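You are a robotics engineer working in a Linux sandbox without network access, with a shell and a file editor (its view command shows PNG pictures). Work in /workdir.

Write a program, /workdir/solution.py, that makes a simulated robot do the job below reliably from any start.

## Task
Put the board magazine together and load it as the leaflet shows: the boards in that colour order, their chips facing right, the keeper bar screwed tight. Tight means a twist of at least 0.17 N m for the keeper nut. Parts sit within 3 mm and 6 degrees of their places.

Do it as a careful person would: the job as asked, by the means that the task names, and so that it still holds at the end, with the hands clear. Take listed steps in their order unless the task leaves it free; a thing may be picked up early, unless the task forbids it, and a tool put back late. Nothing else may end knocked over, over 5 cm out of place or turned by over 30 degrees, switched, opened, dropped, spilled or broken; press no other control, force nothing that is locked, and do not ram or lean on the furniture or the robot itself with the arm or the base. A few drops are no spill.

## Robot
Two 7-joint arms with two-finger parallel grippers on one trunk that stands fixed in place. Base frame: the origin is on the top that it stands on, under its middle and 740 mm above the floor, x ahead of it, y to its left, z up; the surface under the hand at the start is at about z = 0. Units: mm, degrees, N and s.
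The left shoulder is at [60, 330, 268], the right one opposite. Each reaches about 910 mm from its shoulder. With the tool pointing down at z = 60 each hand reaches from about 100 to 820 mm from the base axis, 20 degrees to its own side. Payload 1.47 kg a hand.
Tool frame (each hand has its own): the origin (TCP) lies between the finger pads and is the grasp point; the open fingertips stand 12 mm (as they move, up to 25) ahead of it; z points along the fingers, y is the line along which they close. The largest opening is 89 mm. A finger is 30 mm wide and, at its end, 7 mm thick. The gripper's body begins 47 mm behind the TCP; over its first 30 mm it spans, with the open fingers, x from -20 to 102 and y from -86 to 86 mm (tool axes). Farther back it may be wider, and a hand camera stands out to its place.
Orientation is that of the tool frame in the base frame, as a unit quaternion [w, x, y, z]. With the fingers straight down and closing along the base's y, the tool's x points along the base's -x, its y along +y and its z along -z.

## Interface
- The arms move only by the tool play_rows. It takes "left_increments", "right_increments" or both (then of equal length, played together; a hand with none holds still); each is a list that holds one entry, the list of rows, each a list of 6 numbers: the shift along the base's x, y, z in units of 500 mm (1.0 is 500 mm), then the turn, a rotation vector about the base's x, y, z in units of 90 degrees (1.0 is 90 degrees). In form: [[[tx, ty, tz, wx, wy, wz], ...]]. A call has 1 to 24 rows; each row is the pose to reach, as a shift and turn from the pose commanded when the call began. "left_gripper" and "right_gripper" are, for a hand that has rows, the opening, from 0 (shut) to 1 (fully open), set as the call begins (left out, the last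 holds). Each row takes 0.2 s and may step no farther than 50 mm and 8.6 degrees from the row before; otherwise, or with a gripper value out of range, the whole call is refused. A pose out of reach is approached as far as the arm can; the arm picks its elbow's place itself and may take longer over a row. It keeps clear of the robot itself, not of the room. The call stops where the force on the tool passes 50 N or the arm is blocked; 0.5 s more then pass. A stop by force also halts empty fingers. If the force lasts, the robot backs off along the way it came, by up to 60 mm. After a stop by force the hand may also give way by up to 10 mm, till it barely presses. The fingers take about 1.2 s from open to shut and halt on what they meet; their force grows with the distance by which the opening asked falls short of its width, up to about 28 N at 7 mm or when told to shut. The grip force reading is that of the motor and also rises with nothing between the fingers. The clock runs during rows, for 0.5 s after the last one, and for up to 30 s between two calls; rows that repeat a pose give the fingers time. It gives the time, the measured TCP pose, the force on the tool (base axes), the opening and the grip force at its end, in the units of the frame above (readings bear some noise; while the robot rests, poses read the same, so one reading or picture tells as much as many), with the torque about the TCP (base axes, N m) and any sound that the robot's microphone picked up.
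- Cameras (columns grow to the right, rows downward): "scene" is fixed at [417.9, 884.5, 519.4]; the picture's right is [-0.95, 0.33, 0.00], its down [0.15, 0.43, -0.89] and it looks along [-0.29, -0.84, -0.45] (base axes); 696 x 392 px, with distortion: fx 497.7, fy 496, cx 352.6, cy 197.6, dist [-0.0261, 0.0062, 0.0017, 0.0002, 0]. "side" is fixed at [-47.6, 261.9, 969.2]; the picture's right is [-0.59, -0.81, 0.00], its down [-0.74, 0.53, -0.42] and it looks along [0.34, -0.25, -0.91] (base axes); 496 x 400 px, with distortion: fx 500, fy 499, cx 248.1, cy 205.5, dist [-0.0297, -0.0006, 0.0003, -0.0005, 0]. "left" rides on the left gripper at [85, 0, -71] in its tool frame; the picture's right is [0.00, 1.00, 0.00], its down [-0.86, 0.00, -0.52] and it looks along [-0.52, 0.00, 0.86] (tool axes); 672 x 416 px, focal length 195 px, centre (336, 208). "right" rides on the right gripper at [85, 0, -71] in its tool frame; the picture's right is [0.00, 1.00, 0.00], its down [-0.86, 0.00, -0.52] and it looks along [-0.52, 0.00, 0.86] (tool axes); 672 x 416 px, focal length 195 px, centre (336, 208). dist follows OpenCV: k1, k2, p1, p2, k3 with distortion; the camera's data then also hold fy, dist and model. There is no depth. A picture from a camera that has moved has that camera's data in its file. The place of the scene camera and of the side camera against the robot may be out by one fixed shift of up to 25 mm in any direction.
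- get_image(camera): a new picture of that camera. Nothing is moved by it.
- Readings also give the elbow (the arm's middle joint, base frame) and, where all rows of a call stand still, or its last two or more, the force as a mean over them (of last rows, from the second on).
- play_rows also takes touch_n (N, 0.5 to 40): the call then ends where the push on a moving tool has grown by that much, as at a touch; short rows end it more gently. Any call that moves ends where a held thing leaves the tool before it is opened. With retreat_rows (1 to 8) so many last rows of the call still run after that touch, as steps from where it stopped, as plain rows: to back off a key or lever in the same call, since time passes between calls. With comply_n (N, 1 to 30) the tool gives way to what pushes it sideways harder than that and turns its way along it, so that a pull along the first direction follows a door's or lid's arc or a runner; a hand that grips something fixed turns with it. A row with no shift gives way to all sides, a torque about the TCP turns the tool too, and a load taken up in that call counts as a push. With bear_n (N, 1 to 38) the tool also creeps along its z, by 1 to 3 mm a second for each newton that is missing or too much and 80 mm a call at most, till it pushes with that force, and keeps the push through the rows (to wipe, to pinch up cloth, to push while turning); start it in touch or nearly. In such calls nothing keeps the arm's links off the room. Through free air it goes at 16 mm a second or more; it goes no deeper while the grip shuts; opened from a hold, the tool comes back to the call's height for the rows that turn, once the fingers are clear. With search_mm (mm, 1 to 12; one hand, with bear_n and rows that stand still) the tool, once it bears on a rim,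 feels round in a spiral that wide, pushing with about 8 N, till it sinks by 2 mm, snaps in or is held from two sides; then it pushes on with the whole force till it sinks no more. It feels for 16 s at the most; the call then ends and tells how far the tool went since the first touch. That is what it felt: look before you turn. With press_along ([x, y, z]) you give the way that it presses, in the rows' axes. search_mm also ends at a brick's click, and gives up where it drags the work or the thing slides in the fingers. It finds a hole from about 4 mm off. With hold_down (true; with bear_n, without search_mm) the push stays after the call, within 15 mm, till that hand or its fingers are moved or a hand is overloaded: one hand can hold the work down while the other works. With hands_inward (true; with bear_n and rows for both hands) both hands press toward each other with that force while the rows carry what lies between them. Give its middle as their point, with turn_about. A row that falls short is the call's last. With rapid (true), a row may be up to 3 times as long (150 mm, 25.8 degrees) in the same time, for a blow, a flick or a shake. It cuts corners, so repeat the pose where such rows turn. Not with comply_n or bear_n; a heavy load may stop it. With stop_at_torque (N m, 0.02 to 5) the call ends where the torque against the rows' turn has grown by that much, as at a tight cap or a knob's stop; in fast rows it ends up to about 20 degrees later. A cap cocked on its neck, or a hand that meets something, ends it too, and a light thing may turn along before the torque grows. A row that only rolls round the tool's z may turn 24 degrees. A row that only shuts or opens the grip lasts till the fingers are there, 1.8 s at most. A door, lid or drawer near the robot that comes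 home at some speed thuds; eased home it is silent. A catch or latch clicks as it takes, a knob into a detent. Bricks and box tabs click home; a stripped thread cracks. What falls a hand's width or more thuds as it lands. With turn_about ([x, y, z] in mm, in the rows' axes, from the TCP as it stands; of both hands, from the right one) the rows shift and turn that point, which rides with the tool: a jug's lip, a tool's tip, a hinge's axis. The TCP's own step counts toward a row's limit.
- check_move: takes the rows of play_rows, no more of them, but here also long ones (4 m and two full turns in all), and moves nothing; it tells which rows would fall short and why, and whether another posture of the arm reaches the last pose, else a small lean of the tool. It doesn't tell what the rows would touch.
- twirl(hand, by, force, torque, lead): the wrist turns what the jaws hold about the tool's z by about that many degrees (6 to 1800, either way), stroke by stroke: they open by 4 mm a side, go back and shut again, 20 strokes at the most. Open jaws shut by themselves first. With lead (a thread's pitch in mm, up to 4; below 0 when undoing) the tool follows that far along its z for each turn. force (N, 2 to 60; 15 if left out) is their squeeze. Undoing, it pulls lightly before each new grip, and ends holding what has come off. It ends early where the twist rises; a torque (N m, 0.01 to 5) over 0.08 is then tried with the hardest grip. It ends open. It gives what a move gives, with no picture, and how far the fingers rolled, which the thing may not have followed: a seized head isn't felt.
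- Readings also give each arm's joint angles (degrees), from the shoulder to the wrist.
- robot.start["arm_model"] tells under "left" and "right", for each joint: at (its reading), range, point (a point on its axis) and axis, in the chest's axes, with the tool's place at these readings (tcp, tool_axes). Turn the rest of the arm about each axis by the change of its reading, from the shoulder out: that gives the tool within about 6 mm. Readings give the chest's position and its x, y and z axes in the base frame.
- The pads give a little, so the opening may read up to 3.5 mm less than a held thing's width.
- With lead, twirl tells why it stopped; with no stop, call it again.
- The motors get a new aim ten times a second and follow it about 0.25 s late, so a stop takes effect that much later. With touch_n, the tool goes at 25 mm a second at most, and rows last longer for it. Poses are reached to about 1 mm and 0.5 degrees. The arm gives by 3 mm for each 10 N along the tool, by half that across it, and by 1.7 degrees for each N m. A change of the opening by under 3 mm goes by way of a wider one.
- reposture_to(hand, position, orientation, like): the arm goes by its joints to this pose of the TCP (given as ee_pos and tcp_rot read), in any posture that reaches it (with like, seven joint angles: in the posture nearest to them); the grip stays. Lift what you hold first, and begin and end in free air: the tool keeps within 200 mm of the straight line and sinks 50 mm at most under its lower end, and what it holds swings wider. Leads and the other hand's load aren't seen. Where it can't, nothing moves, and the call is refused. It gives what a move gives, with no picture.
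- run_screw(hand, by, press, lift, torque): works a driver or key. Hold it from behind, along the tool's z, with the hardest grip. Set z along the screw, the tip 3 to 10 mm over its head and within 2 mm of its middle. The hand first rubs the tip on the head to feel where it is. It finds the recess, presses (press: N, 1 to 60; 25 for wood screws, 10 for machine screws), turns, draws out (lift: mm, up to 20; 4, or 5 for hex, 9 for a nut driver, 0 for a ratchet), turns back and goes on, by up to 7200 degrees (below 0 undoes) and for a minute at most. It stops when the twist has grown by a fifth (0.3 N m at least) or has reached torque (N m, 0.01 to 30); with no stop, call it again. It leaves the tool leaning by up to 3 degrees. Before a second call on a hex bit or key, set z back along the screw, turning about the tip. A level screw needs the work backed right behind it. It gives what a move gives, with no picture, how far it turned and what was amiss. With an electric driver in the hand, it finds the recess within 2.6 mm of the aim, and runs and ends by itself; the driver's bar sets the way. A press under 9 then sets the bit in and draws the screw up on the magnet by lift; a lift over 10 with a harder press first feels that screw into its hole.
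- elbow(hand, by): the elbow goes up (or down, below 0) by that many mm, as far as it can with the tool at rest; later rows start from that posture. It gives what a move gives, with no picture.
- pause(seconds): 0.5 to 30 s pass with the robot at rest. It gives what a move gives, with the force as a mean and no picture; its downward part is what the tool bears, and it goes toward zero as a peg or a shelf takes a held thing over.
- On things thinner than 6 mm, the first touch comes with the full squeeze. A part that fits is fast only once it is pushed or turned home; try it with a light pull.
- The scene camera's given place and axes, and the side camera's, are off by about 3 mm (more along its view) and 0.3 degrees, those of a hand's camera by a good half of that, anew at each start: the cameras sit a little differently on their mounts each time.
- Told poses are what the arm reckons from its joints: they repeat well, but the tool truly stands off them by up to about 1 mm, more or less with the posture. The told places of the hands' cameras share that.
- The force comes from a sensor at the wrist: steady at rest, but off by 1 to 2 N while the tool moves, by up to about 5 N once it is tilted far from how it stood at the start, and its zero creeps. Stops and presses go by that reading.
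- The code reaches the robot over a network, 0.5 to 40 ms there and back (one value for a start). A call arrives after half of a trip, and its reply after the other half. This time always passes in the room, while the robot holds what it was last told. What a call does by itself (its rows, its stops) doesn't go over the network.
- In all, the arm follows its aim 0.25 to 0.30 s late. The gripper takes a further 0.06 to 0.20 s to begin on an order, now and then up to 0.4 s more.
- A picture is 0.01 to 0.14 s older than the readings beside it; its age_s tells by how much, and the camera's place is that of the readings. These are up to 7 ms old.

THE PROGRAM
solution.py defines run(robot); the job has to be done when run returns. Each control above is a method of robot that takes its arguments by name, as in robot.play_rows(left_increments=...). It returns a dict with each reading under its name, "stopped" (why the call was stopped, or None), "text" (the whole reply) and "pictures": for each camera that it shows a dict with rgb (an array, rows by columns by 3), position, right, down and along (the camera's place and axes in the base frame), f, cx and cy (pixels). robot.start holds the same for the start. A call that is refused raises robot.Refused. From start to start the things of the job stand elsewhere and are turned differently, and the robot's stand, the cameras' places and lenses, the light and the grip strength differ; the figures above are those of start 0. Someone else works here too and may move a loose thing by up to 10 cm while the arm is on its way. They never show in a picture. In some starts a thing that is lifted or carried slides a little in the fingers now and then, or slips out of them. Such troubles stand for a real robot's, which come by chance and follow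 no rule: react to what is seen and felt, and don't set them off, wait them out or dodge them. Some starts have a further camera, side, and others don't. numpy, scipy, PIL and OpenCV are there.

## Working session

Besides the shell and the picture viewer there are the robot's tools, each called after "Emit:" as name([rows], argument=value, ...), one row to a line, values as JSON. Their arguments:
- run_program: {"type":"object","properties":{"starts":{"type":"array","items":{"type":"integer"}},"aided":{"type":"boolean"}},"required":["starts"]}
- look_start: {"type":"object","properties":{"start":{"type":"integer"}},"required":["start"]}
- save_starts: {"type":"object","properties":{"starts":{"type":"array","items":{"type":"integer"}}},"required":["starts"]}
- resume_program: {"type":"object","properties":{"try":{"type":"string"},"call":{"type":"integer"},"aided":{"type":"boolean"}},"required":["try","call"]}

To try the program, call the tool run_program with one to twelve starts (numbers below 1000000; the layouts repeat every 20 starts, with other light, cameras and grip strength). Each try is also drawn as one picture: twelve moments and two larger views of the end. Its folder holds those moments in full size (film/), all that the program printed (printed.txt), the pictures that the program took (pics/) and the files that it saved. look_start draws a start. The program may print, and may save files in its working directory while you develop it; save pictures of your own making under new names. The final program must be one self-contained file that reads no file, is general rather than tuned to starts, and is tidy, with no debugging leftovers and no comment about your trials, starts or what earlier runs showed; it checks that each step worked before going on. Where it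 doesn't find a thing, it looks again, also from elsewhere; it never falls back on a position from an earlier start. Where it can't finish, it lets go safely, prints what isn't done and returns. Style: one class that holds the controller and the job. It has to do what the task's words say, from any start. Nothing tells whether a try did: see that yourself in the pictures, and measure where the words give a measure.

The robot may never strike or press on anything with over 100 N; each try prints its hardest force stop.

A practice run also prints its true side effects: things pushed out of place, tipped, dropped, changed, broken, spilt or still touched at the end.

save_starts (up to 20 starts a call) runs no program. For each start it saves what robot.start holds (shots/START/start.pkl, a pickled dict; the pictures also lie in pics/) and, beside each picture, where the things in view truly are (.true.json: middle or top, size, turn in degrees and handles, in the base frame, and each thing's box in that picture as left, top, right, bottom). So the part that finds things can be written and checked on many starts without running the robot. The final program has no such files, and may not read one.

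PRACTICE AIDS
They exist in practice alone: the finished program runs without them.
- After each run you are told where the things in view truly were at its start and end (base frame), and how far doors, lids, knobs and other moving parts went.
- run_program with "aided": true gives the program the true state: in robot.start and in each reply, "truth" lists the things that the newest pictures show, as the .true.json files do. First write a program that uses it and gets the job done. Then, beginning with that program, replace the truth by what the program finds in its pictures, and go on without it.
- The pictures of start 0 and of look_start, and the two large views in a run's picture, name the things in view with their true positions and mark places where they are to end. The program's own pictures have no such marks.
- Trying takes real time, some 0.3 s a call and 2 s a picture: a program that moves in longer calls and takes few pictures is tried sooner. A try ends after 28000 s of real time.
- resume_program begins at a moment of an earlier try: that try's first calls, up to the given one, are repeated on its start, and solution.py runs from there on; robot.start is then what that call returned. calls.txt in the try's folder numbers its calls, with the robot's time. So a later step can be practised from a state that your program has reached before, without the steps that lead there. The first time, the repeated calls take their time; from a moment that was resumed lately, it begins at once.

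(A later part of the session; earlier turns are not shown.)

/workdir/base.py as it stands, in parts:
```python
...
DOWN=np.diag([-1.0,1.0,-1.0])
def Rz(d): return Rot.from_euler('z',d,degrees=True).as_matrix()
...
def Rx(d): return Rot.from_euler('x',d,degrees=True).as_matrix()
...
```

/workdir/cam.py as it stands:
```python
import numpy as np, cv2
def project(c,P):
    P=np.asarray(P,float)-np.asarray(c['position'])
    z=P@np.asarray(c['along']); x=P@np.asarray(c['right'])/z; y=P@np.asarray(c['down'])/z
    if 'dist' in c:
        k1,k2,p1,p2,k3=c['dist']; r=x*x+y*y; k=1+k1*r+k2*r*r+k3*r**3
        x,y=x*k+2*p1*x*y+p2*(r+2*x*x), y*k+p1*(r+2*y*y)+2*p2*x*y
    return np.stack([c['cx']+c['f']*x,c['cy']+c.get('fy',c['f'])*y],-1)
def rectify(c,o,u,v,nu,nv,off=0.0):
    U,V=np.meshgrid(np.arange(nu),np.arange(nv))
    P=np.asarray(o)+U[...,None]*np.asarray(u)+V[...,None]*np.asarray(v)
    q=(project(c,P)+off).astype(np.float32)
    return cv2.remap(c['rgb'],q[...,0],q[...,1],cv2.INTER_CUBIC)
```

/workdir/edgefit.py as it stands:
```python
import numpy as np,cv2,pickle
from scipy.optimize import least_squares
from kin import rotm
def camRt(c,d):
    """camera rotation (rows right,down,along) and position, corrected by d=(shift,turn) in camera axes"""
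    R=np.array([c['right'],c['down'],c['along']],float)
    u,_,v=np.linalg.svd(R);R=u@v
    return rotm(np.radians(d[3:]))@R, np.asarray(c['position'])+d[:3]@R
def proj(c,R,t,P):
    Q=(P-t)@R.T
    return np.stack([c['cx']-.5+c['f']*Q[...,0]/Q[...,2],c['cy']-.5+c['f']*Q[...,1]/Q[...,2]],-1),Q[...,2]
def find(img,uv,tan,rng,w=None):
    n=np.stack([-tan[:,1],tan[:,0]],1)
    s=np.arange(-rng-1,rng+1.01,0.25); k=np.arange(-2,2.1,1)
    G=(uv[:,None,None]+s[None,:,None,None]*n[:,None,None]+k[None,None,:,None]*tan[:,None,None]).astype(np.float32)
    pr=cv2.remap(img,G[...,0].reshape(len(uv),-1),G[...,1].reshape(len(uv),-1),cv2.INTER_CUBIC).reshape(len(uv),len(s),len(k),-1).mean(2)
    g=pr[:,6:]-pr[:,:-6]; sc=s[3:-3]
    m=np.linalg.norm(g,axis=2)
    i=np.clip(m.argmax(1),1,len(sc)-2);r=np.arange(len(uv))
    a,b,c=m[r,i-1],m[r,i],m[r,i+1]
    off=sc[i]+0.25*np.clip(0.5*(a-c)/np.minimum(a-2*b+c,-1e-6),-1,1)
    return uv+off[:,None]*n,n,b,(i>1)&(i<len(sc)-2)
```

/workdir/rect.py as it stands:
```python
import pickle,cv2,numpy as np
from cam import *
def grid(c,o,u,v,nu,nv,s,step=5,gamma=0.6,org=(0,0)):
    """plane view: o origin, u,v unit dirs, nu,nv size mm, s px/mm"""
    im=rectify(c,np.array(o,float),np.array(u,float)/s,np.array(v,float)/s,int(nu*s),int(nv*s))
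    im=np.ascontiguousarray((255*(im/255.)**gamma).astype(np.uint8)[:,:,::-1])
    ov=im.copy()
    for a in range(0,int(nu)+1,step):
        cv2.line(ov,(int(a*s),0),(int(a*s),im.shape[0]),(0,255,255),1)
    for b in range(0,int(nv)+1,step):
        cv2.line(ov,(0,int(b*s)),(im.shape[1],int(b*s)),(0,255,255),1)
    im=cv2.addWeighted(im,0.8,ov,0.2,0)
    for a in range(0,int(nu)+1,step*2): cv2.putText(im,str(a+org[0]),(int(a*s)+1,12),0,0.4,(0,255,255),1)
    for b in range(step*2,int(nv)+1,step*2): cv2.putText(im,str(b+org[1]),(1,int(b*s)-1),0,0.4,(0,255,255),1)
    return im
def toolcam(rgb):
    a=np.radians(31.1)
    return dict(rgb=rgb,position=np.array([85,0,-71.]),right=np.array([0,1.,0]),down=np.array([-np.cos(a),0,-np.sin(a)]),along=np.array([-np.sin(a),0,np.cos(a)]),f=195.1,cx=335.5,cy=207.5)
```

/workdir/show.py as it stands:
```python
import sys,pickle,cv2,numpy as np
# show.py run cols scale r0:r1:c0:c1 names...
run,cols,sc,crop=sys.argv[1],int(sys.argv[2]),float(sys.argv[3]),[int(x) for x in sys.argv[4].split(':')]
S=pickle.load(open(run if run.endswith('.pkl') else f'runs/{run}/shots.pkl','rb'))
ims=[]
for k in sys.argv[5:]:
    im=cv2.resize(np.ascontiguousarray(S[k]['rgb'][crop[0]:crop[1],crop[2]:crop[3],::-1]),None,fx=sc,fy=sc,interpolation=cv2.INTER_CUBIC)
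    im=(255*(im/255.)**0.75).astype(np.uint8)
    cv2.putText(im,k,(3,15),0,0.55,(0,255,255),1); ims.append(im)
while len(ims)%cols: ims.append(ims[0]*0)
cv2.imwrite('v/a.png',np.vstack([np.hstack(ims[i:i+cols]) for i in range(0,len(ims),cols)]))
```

```bash
cd /workdir && cut -c1-250 runs/012_start0/log.txt | grep -v '280.0, 316' | sed 's/  */ /g' | tail -n +5 | cut -c1-210 && python3 show.py 012_start0 2 1 0:416:0:672 plain chips edge obl dn3 laid
```

```text
5.9 r [359.9 -80.2 260.4] e[-0.1 -0.2 0.4] r[ 0.02 -0.18 -0.07] F [0.4, -0.4, -0.7] T [0.05, 0.07, -0.01] op 6.8 J [63, -17, -21, 128, -6, 68, -134] 
7.1 r [329.6 -60. 300.1] e[-0.4 0. 0.1] r[ 0.02 -0.04 -0.06] F [0.3, -0.1, -0.6] T [0.02, 0.04, 0.0] op 6.8 J [64, -19, -16, 124, -6, 75, -129] 
 TRUE red finished board [330.0, -61.0, 243.0] 0.0 0 [199.0, 288.0]
10.3 l reposture [330.1 10.3 239.6] e[ 0.1 0.3 -0.4] r[ 0.06 0.06 -0.17] F [-0.1, 0.8, 0.6] T [0.1, -0.01, 0.0] op 88.8 J [35, -8, -18, 158, 104, 79, -151] 
 TRUE red finished board [330.0, -62.0, 243.0] 0.0 0 [199.0, 287.0]
13.5 r [329.8 -60.5 300.5] e[-0.2 -0.5 0.5] r[ 0. 0. -0.] F [0.0, -0.3, -0.3] T [0.05, 0.01, -0.01] op 6.8 J [50, -19, -4, 124, -1, 74, -43] 
14.7 l [329.9 59.7 240.8] e[-0.1 -0.3 0.8] r[-0.06 -0.06 -0.06] F [0.0, 0.9, 0.5] T [0.08, -0.02, -0.01] op 88.8 J [29, -11, -23, 160, 93, 82, -150] 
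 TRUE red finished board [328.0, -60.0, 244.0] -90.0 0 [200.0, 288.0]
15.9 l [329.5 59.6 329.9] e[-0.5 -0.4 -0.1] r[ 0.07 0.07 -0.04] F [0.2, 0.9, 0.6] T [0.09, 0.0, -0.04] op 88.8 J [27, -30, -19, 159, 90, 75, -131] 
17.9 r [330.2 -59.8 299.7] e[ 0.2 0.2 -0.3] r[0. 0. 0.03] F [-0.1, -0.2, -0.5] T [0.03, 0.0, 0.0] op 6.8 J [45, -18, 0, 124, 0, 74, 0] 
19.2 l [330.2 29.9 240.6] e[ 0.2 -0.1 0.6] r[-0.06 -0.06 0.19] F [0.0, 0.8, 0.6] T [0.09, -0.01, 0.0] op 88.8 J [32, -10, -19, 159, 99, 80, -151] 
 TRUE red finished board [329.0, -59.0, 243.0] -135.0 0 [199.0, 287.0]
21.2 r [330.3 -60.2 300. ] e[ 0.3 -0.2 0. ] r[ 0.11 0. -0. ] F [0.1, -0.1, -0.5] T [0.02, 0.01, -0.01] op 6.8 J [38, -19, 5, 124, 2, 74, 43] 
22.2 l [329.6 9.8 240.3] e[-0.4 -0.2 0.3] r[-0.05 -0.05 -0.3 ] F [0.1, 0.9, 0.6] T [0.1, 0.0, -0.01] op 88.8 J [34, -9, -16, 158, 104, 79, -151] 
 TRUE red finished board [330.0, -59.0, 243.0] -180.0 0 [199.0, 287.0]
23.5 l [330.4 60.1 329.7] e[ 0.4 0.1 -0.3] r[-0.04 -0.04 -0.02] F [0.0, 0.9, 0.6] T [0.09, -0.01, -0.02] op 88.8 J [27, -29, -18, 159, 90, 75, -132] 
24.9 l [329.9 60.1 420.3] e[-0.1 0.1 0.3] r[-0.03 -0.03 0.21] F [0.1, 0.8, 0.5] T [0.07, -0.02, -0.03] op 88.8 J [27, -40, -15, 153, 87, 71, -115] 
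28.1 r [330. -60. 300.] e[0. 0. 0.] r[0. 0. 0.08] F [0.2, -0.1, -0.8] T [0.01, 0.02, -0.01] op 6.8 J [51, -19, -5, 124, -2, 74, -43] 
31.3 r [329.9 -59.9 300.3] e[-0.1 0.1 0.3] r[ 0.11 -0.11 -0.23] F [0.1, 0.1, -0.6] T [0.0, 0.0, 0.0] op 6.8 J [63, -19, -15, 124, -5, 75, -129] 
34.8 l reposture [329.9 10.1 234.7] e[-0.1 0.1 -0.3] r[-0.11 0.11 -0. ] F [0.2, 0.9, 0.5] T [0.08, -0.02, -0.03] op 88.8 J [20, -7, -2, 158, 105, 81, 27] 
 TRUE red finished board [330.0, -62.0, 243.0] 0.0 0 [199.0, 288.0]
every row is in reach
35.8 l grip [330. 10.1 234.6] F [0.1, 0.9, 0.5] T [0.08, -0.01, -0.02] op 84.0 J [20, -7, -2, 158, 105, 81, 27] 
37.0 l [330.2 -45.1 235. ] e[ 0.2 -0.1 0. ] r[-0.11 -0. -0.11] F [0.3, 1.0, 0.5] T [0.08, -0.02, -0.04] op 84.0 J [25, -3, 3, 154, 115, 77, 26] 
 TRUE red finished board [330.0, -62.0, 243.0] 0.0 0 [199.0, 288.0]
38.9 l grip [329.9 -45.2 234.8] F [-1.7, 1.6, 0.6] T [-0.01, 0.0, -0.04] op 72.0 J [25, -3, 3, 154, 115, 77, 26] 
 TRUE red finished board [331.0, -62.0, 243.0] 0.0 0 [199.0, 288.0]
40.1 r grip [329.5 -59.8 299.9] F [0.1, 0.1, -0.1] T [-0.02, 0.01, -0.01] op 15.9 J [63, -19, -15, 124, -5, 74, -130] 
41.3 r [329.7 -59.6 380.3] e[-0.3 0.4 0.3] r[ 0.1 -0.1 0.15] F [-0.2, -0.4, 0.1] T [0.06, -0.02, -0.01] op 15.9 J [65, -18, -16, 110, -5, 87, -129] 
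 TRUE red finished board [331.0, -62.0, 243.0] 0.0 0 [199.0, 287.0]
 TRUE red finished board [331.0, -62.0, 243.0] 0.0 0 [199.0, 287.0]
44.5 r [ 329.8 -200. 329.8] e[-0.2 0. -0.2] r[ 0.16 0. -0.08] F [0.0, 0.0, -0.3] T [0.0, 0.01, 0.0] op 15.9 J [39, -35, -10, 131, -5, 83, -57] 
45.7 r grip [ 329.8 -199.9 329.9] F [-0.2, 0.1, -0.5] T [-0.01, -0.03, 0.0] op 30.0 J [39, -35, -10, 131, -5, 83, -57] 
46.6 r [ 329.8 -199.9 329.9] e[-0.2 0.1 -0.1] r[ 0.16 0. -0.08] F [-0.3, -0.1, -0.5] T [0.01, -0.04, -0.01] op 30.0 J [39, -35, -10, 131, -5, 83, -57] 
48.0 r grip [ 329.8 -199.9 329.9] F [-0.2, -0.1, -0.3] T [0.01, -0.02, -0.01] op 60.0 J [39, -35, -10, 131, -5, 83, -57] 
49.0 r [ 329.8 -199.9 329.9] e[-0.2 0.1 -0.1] r[ 0.16 0. -0.08] F [-0.4, -0.2, -0.4] T [0.04, -0.06, -0.01] op 60.0 J [39, -35, -10, 131, -5, 83, -57] 
50.4 r grip [ 329.8 -199.9 329.8] F [-0.1, -0.2, -0.3] T [0.03, 0.0, -0.01] op 88.8 J [39, -35, -10, 131, -5, 83, -57] 
53.7 r [ 300.2 -449.8 329.6] e[ 0.2 0.2 -0.4] r[0.11 0.11 0. ] F [-0.3, -0.1, -0.4] T [0.03, -0.05, 0.0] op 88.8 J [53, -69, -38, 131, -38, 108, -156] 
57.6 l reposture [ 360.1 -119.7 200.2] e[0.1 0.3 0.2] r[0.08 0.24 0.16] F [0.1, 0.0, -0.2] T [-0.01, 0.01, 0.0] op 72.0 J [53, 14, 3, 102, 0, 62, -33] 
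 TRUE red finished board [361.0, -120.0, 183.0] -180.0 92 [176.0, 190.0]
59.2 l [ 360.3 -118.9 58.6] e[ 0.3 1.1 -1.4] r[-0. -0.32 -0.32] F [-0.5, 3.0, 0.4] T [-0.01, 0.04, -0.07] op 72.0 J [54, 26, 1, 111, -1, 42, -33] 
60.7 l [ 360.4 -117.3 44.8] e[0.4 2.7 9.8] r[0.24 0.08 0. ] F [0.1, 0.4, 0.0] T [-0.01, 0.01, 0.01] op 72.0 J [54, 27, 1, 111, -1, 40, -33] {'stopped': "stopped in row 1 (left hand): the force on the tool chang
 TRUE red finished board [361.0, -117.0, 28.0] 180.0 93 [21.0, 35.0]
61.9 l grip [ 360.5 -117.4 46. ] F [-0.1, 0.0, -0.1] T [0.01, -0.02, 0.0] op 84.0 J [54, 27, 1, 111, -1, 40, -33] 
63.2 l [ 360.3 -119.9 150.9] e[0.3 0.1 0.9] r[-0. -0. 0.16] F [0.2, 0.0, -0.5] T [0.01, 0.03, 0.0] op 84.0 J [53, 18, 2, 106, -1, 55, -32] 
 TRUE red finished board [361.0, -116.0, 25.0] -180.0 90 [20.0, 30.0]
65.8 l [299.6 199.7 300. ] e[-0.4 -0.3 0. ] r[-0. -0. 0.08] F [0.3, 0.0, -0.2] T [0.0, 0.03, 0.01] op 84.0 J [42, -41, -10, 139, -6, 81, -53] 
68.9 r [330.4 -59.2 299.4] e[ 0.4 0.8 -0.6] r[ 0.16 0. -0.32] F [0.1, 0.2, -0.4] T [-0.03, 0.01, -0.01] op 88.8 J [48, -18, -3, 124, 0, 74, -43] 
70.9 r grip [330.3 -59.5 299.3] F [0.0, -0.3, 0.2] T [0.05, 0.0, -0.01] op 0.0 J [48, -18, -3, 124, 0, 74, -44] 
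73.6 l reposture [330.6 60.4 329.8] e[ 0.6 0.4 -0.2] r[ 0.06 -0.17 -0.29] F [-0.1, 0.8, 0.3] T [0.04, -0.01, 0.02] op 84.0 J [19, -28, -11, 159, 91, 79, -132] 
74.6 r [330.3 -59.5 299.3] e[ 0.3 0.5 -0.7] r[0.16 0. 0.08] F [-0.1, -0.1, -0.4] T [0.01, -0.01, -0.01] op 0.0 J [48, -18, -3, 124, 0, 74, -44] 
75.8 r grip [330.3 -59.5 299.3] F [0.3, -0.2, -0.1] T [0.03, 0.04, -0.01] op 30.0 J [48, -18, -3, 124, 0, 74, -44] 
76.8 r [330.4 -59.5 299.3] e[ 0.4 0.5 -0.7] r[0.16 0. 0.08] F [-0.1, 0.0, -0.3] T [0.01, -0.01, -0.01] op 30.0 J [48, -18, -3, 124, 0, 74, -44] 
78.1 r grip [330.3 -59.5 299.3] F [0.0, 0.0, -0.3] T [0.01, 0.0, -0.01] op 60.0 J [48, -18, -3, 124, 0, 74, -44] 
79.1 r [330.3 -59.5 299.3] e[ 0.3 0.5 -0.7] r[0.16 0. 0.08] F [-0.2, 0.0, 0.0] T [0.0, -0.04, 0.0] op 60.0 J [48, -18, -3, 124, 0, 74, -44] 
80.5 r grip [330.3 -59.5 300.4] F [-0.1, 0.2, -0.4] T [-0.02, -0.03, 0.0] op 88.8 J [48, -18, -3, 124, 0, 74, -44] 
```

View /workdir/v/a.png

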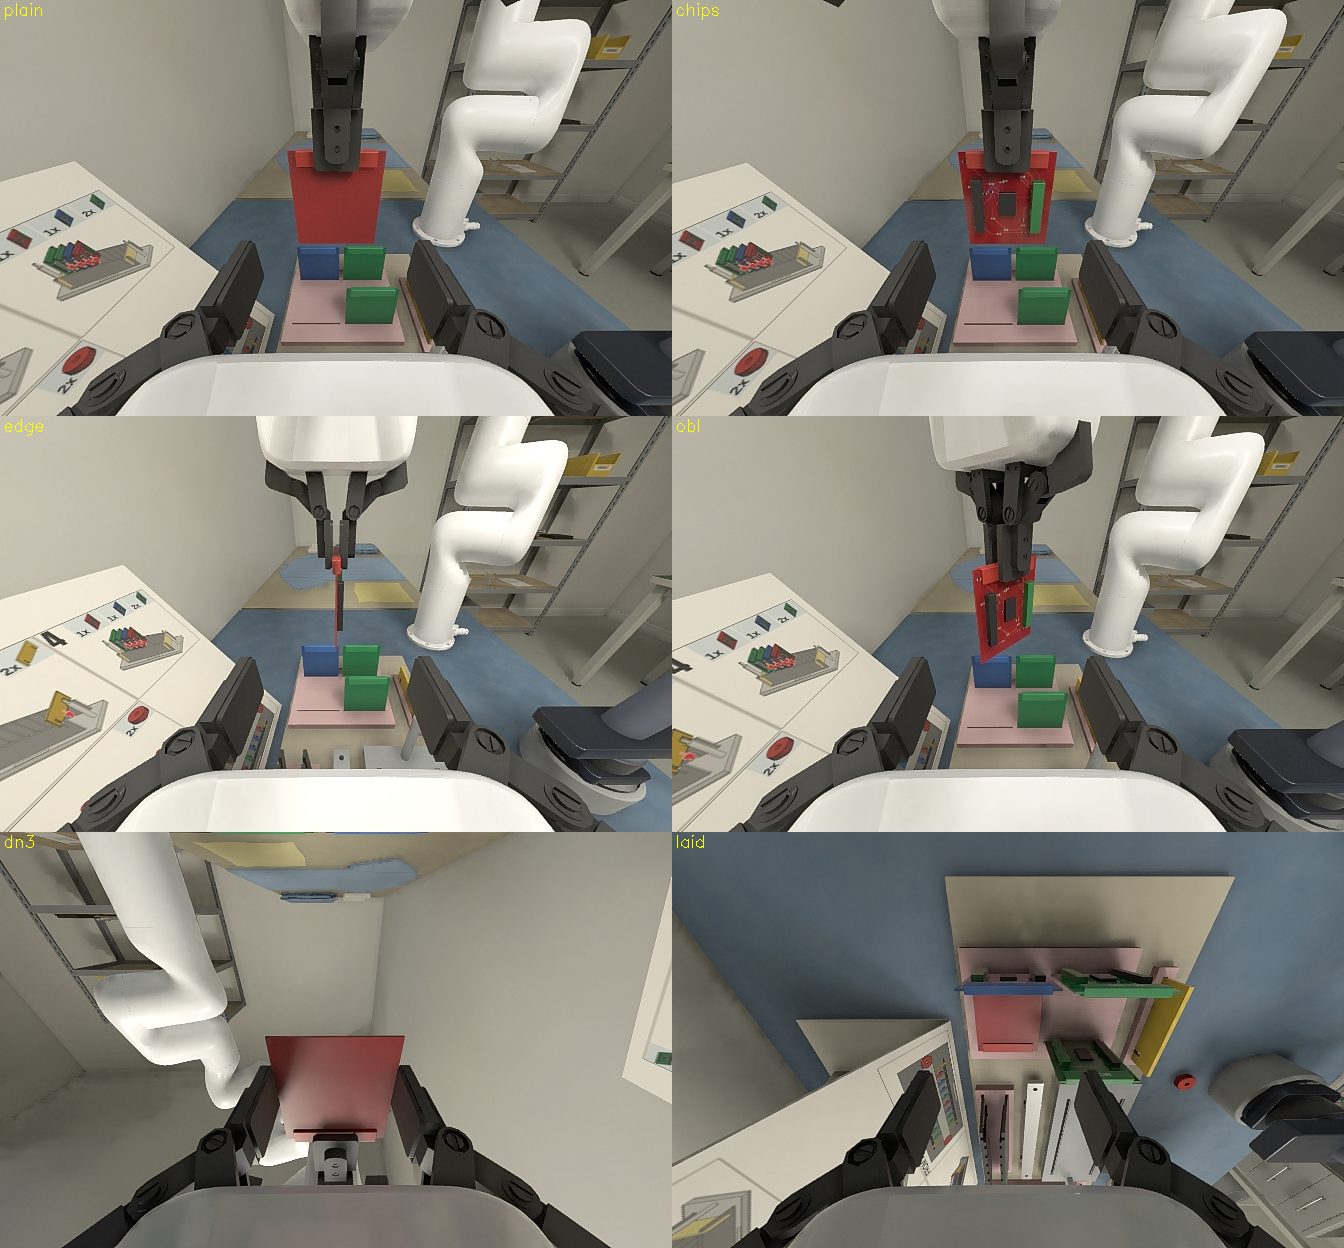

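```bash
cd /workdir && cat > m2.py <<'EOF'
import pickle,cv2,numpy as np
from rect import *
from edgefit import camRt
S=pickle.load(open('runs/012_start0/shots.pkl','rb'))
_,d=pickle.load(open('cal0.pkl','rb'))
def cal(c):
    R,t=camRt(c,d); return dict(c,position=t,right=R[0],down=R[1],along=R[2],cx=335.5,cy=207.5)
def view(k,o,u,v,nu,nv,s,step=5,org=(0,0),gamma=0.6):
    c=cal(S[k]); p,R=c['tcp']['right']
    return grid(c,p+R@np.array(o,float),R@np.array(u,float),R@np.array(v,float),nu,nv,s,step,gamma,org)
a=np.hstack([view('plain',[-45,0.8,0],[1,0,0],[0,0,1],90,110,5,org=(-45,0)),view('chips',[45,-3.5,0],[-1,0,0],[0,0,1],90,110,5,org=(-45,0)),view('edge',[30,-25,0],[0,1,0],[0,0,1],50,110,5,org=(-25,0))])
b=np.hstack([view(k,[6,-110,-100],[0,1,0],[0,0,1],220,130,2.6,10,org=(-110,-100),gamma=.45) for k in ('g0','g30')])
c=np.hstack([view(k,[6,-110,-100],[0,1,0],[0,0,1],220,130,2.6,10,org=(-110,-100),gamma=.45) for k in ('g60','g88.8')])
W=max(a.shape[1],b.shape[1])
cv2.imwrite('v/a.png',np.vstack([np.pad(x,((0,0),(0,W-x.shape[1]),(0,0))) for x in (a,b,c)]))
cv2.imwrite('v/b.png',np.hstack([view(k,[-80,0,-260],[1,0,0],[0,0,1],220,290,2.5,10,org=(-80,-260),gamma=.5) for k in ('gside','gside2')]))
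EOF
python3 m2.py
```

```text
(no output)
```

View /workdir/v/a.png

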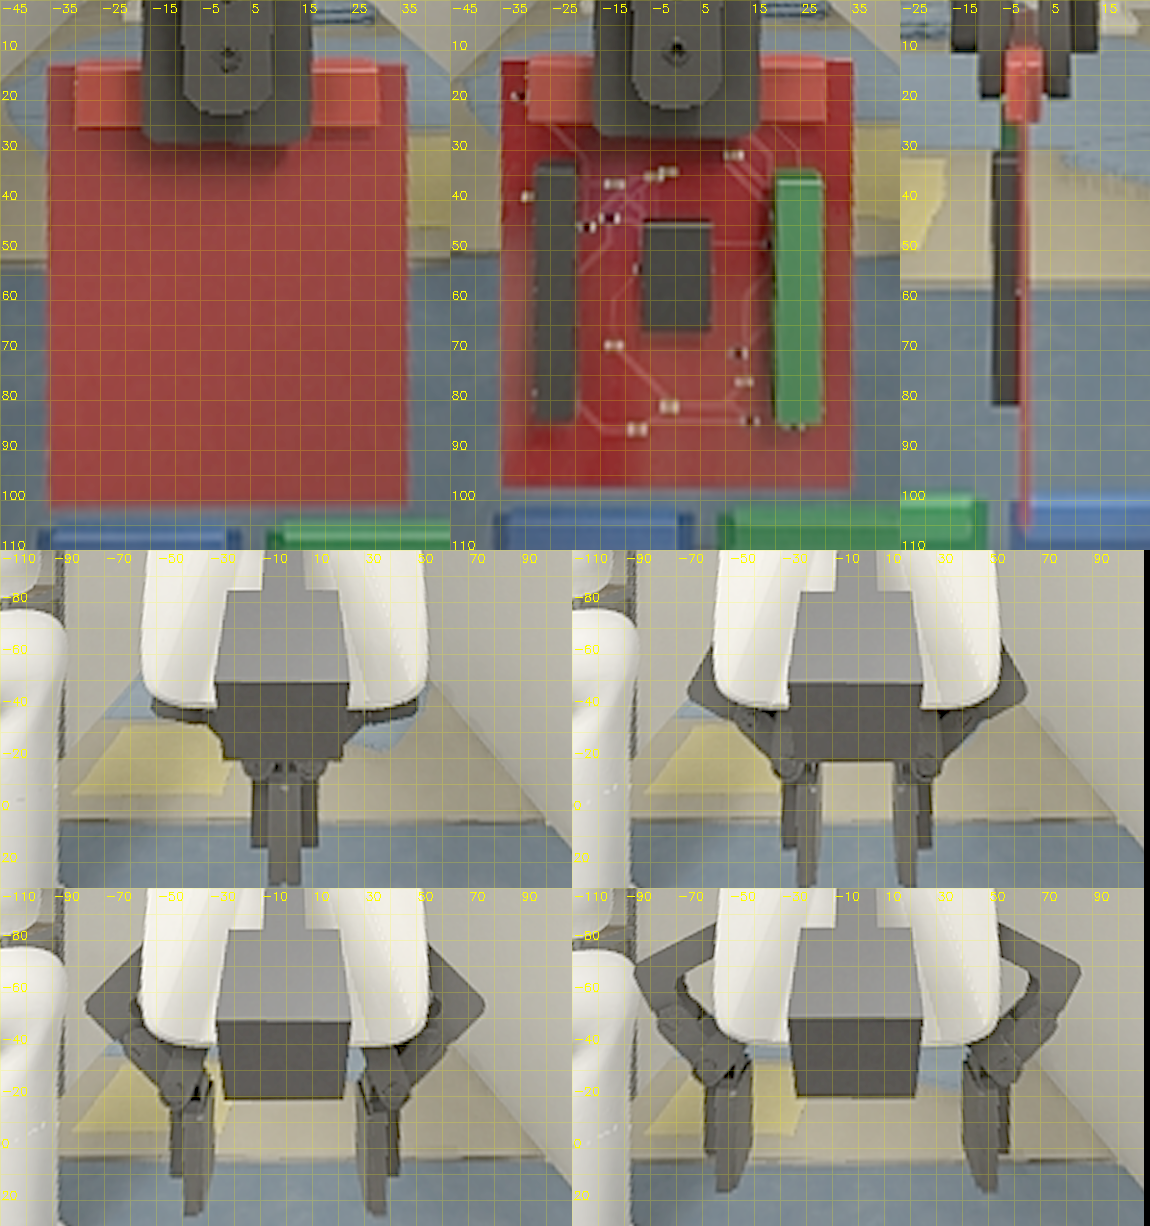

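View /workdir/v/b.png

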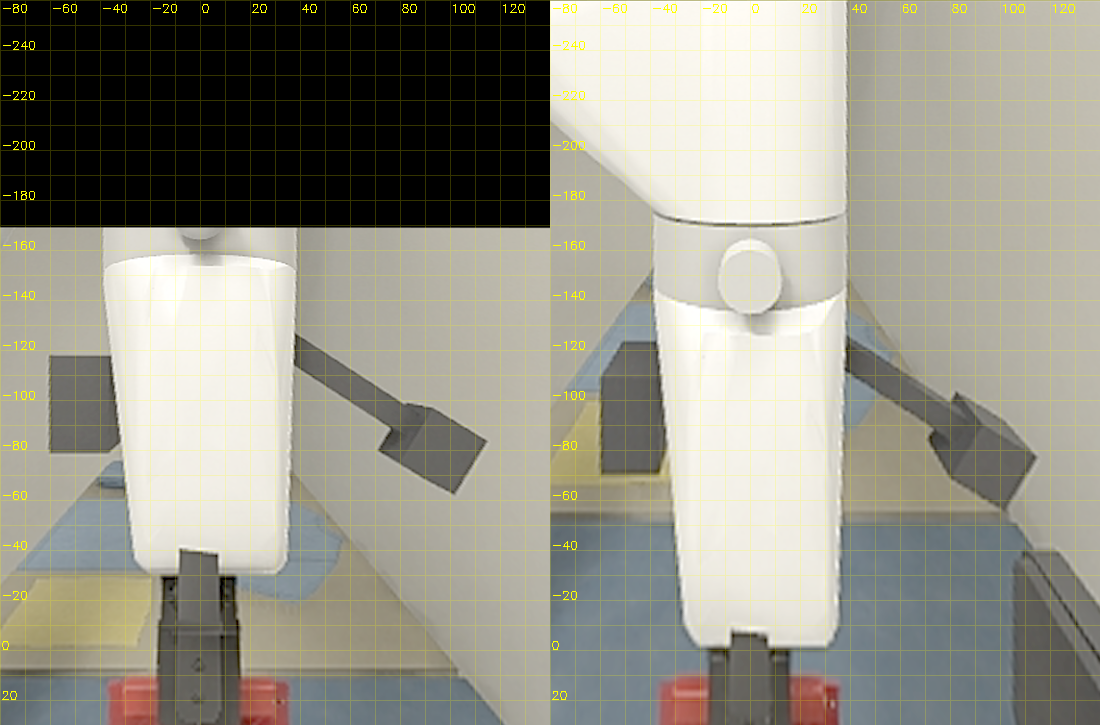

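```bash
cd /workdir
python3 - <<'EOF'
import pickle,cv2,numpy as np
S=pickle.load(open('runs/011_start2/shots.pkl','rb'))
ims=[]
for k in ['wall-1a','wall1a','plate-1a','plate1a','board1a','board3a','board5a','board0pre']:
    im=cv2.resize(np.ascontiguousarray(S[k]['rgb'][0:300,226:446,::-1]),None,fx=1.6,fy=1.6,interpolation=cv2.INTER_CUBIC)
    im=(255*(im/255.)**0.75).astype(np.uint8); cv2.putText(im,k,(3,15),0,0.55,(0,255,255),1); ims.append(im)
cv2.imwrite('v/a.png',np.vstack([np.hstack(ims[:4]),np.hstack(ims[4:])]))
EOF
```

```text
(no output)
```

View /workdir/v/a.png

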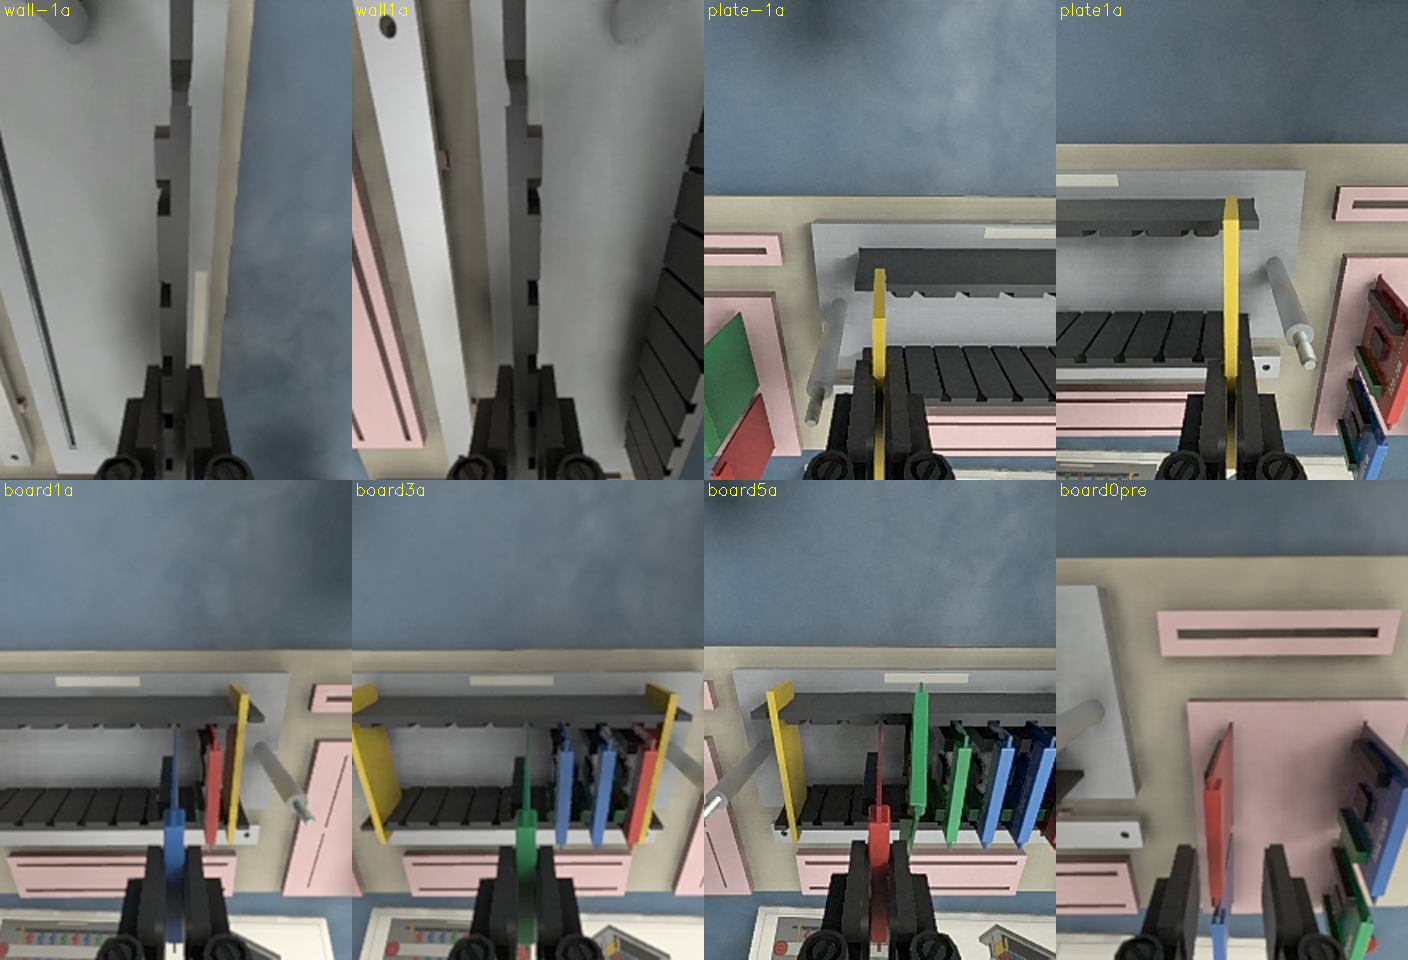

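```bash
cd /workdir && python3 - <<'EOF'
import pickle,cv2,numpy as np
from rect import *
from edgefit import camRt
for r in ('003','004','005'):
    print(r,list(pickle.load(open(f'runs/{r}_start0/shots.pkl','rb'))))
S=pickle.load(open('runs/011_start2/shots.pkl','rb'))
def cal(c): return dict(c,cx=335.5,cy=207.5)
a=grid(cal(S['plate1b']),[234+33.3,70+120,95],[0,-1,0],[0,0,-1],240,85,4.5,10,0.45,(-120,0))
b=grid(cal(S['board1b']),[234+33.3,70+120,95],[0,-1,0],[0,0,-1],240,85,4.5,10,0.45,(-120,0))
ims=[]
for s in range(20):
    st=pickle.load(open(f'shots/{s}/start.pkl','rb'))
    ims.append(cv2.resize(st['pictures']['right']['rgb'][:,:,::-1],(270,167),interpolation=cv2.INTER_AREA))
m=np.vstack([np.hstack(ims[i:i+4]) for i in range(0,20,4)])
cv2.imwrite('v/a.png',np.vstack([a,m]))
EOF
```

```text
003 ['y0', 'y0b', 'slotnear', 'ym90', 'wallsA', 'wallsB', 'yp90', 'wallsC', 'wallopen', 'wallshut', 'wallheld', 'wallheld2', 'wallside', 'wallside2', 'wallside3', 'wallheld3']
004 ['ep0', 'ep1', 'ep2', 'ep3', 'epside', 'epside2', 'b0', 'b1', 'b2', 'b3', 'bside', 'bside2', 'bside3']
005 ['w-1a', 'w-1b', 'w-1c', 'w-1d', 'w1a', 'w1b', 'w1c', 'w1d', 'walls', 'walls2']
```

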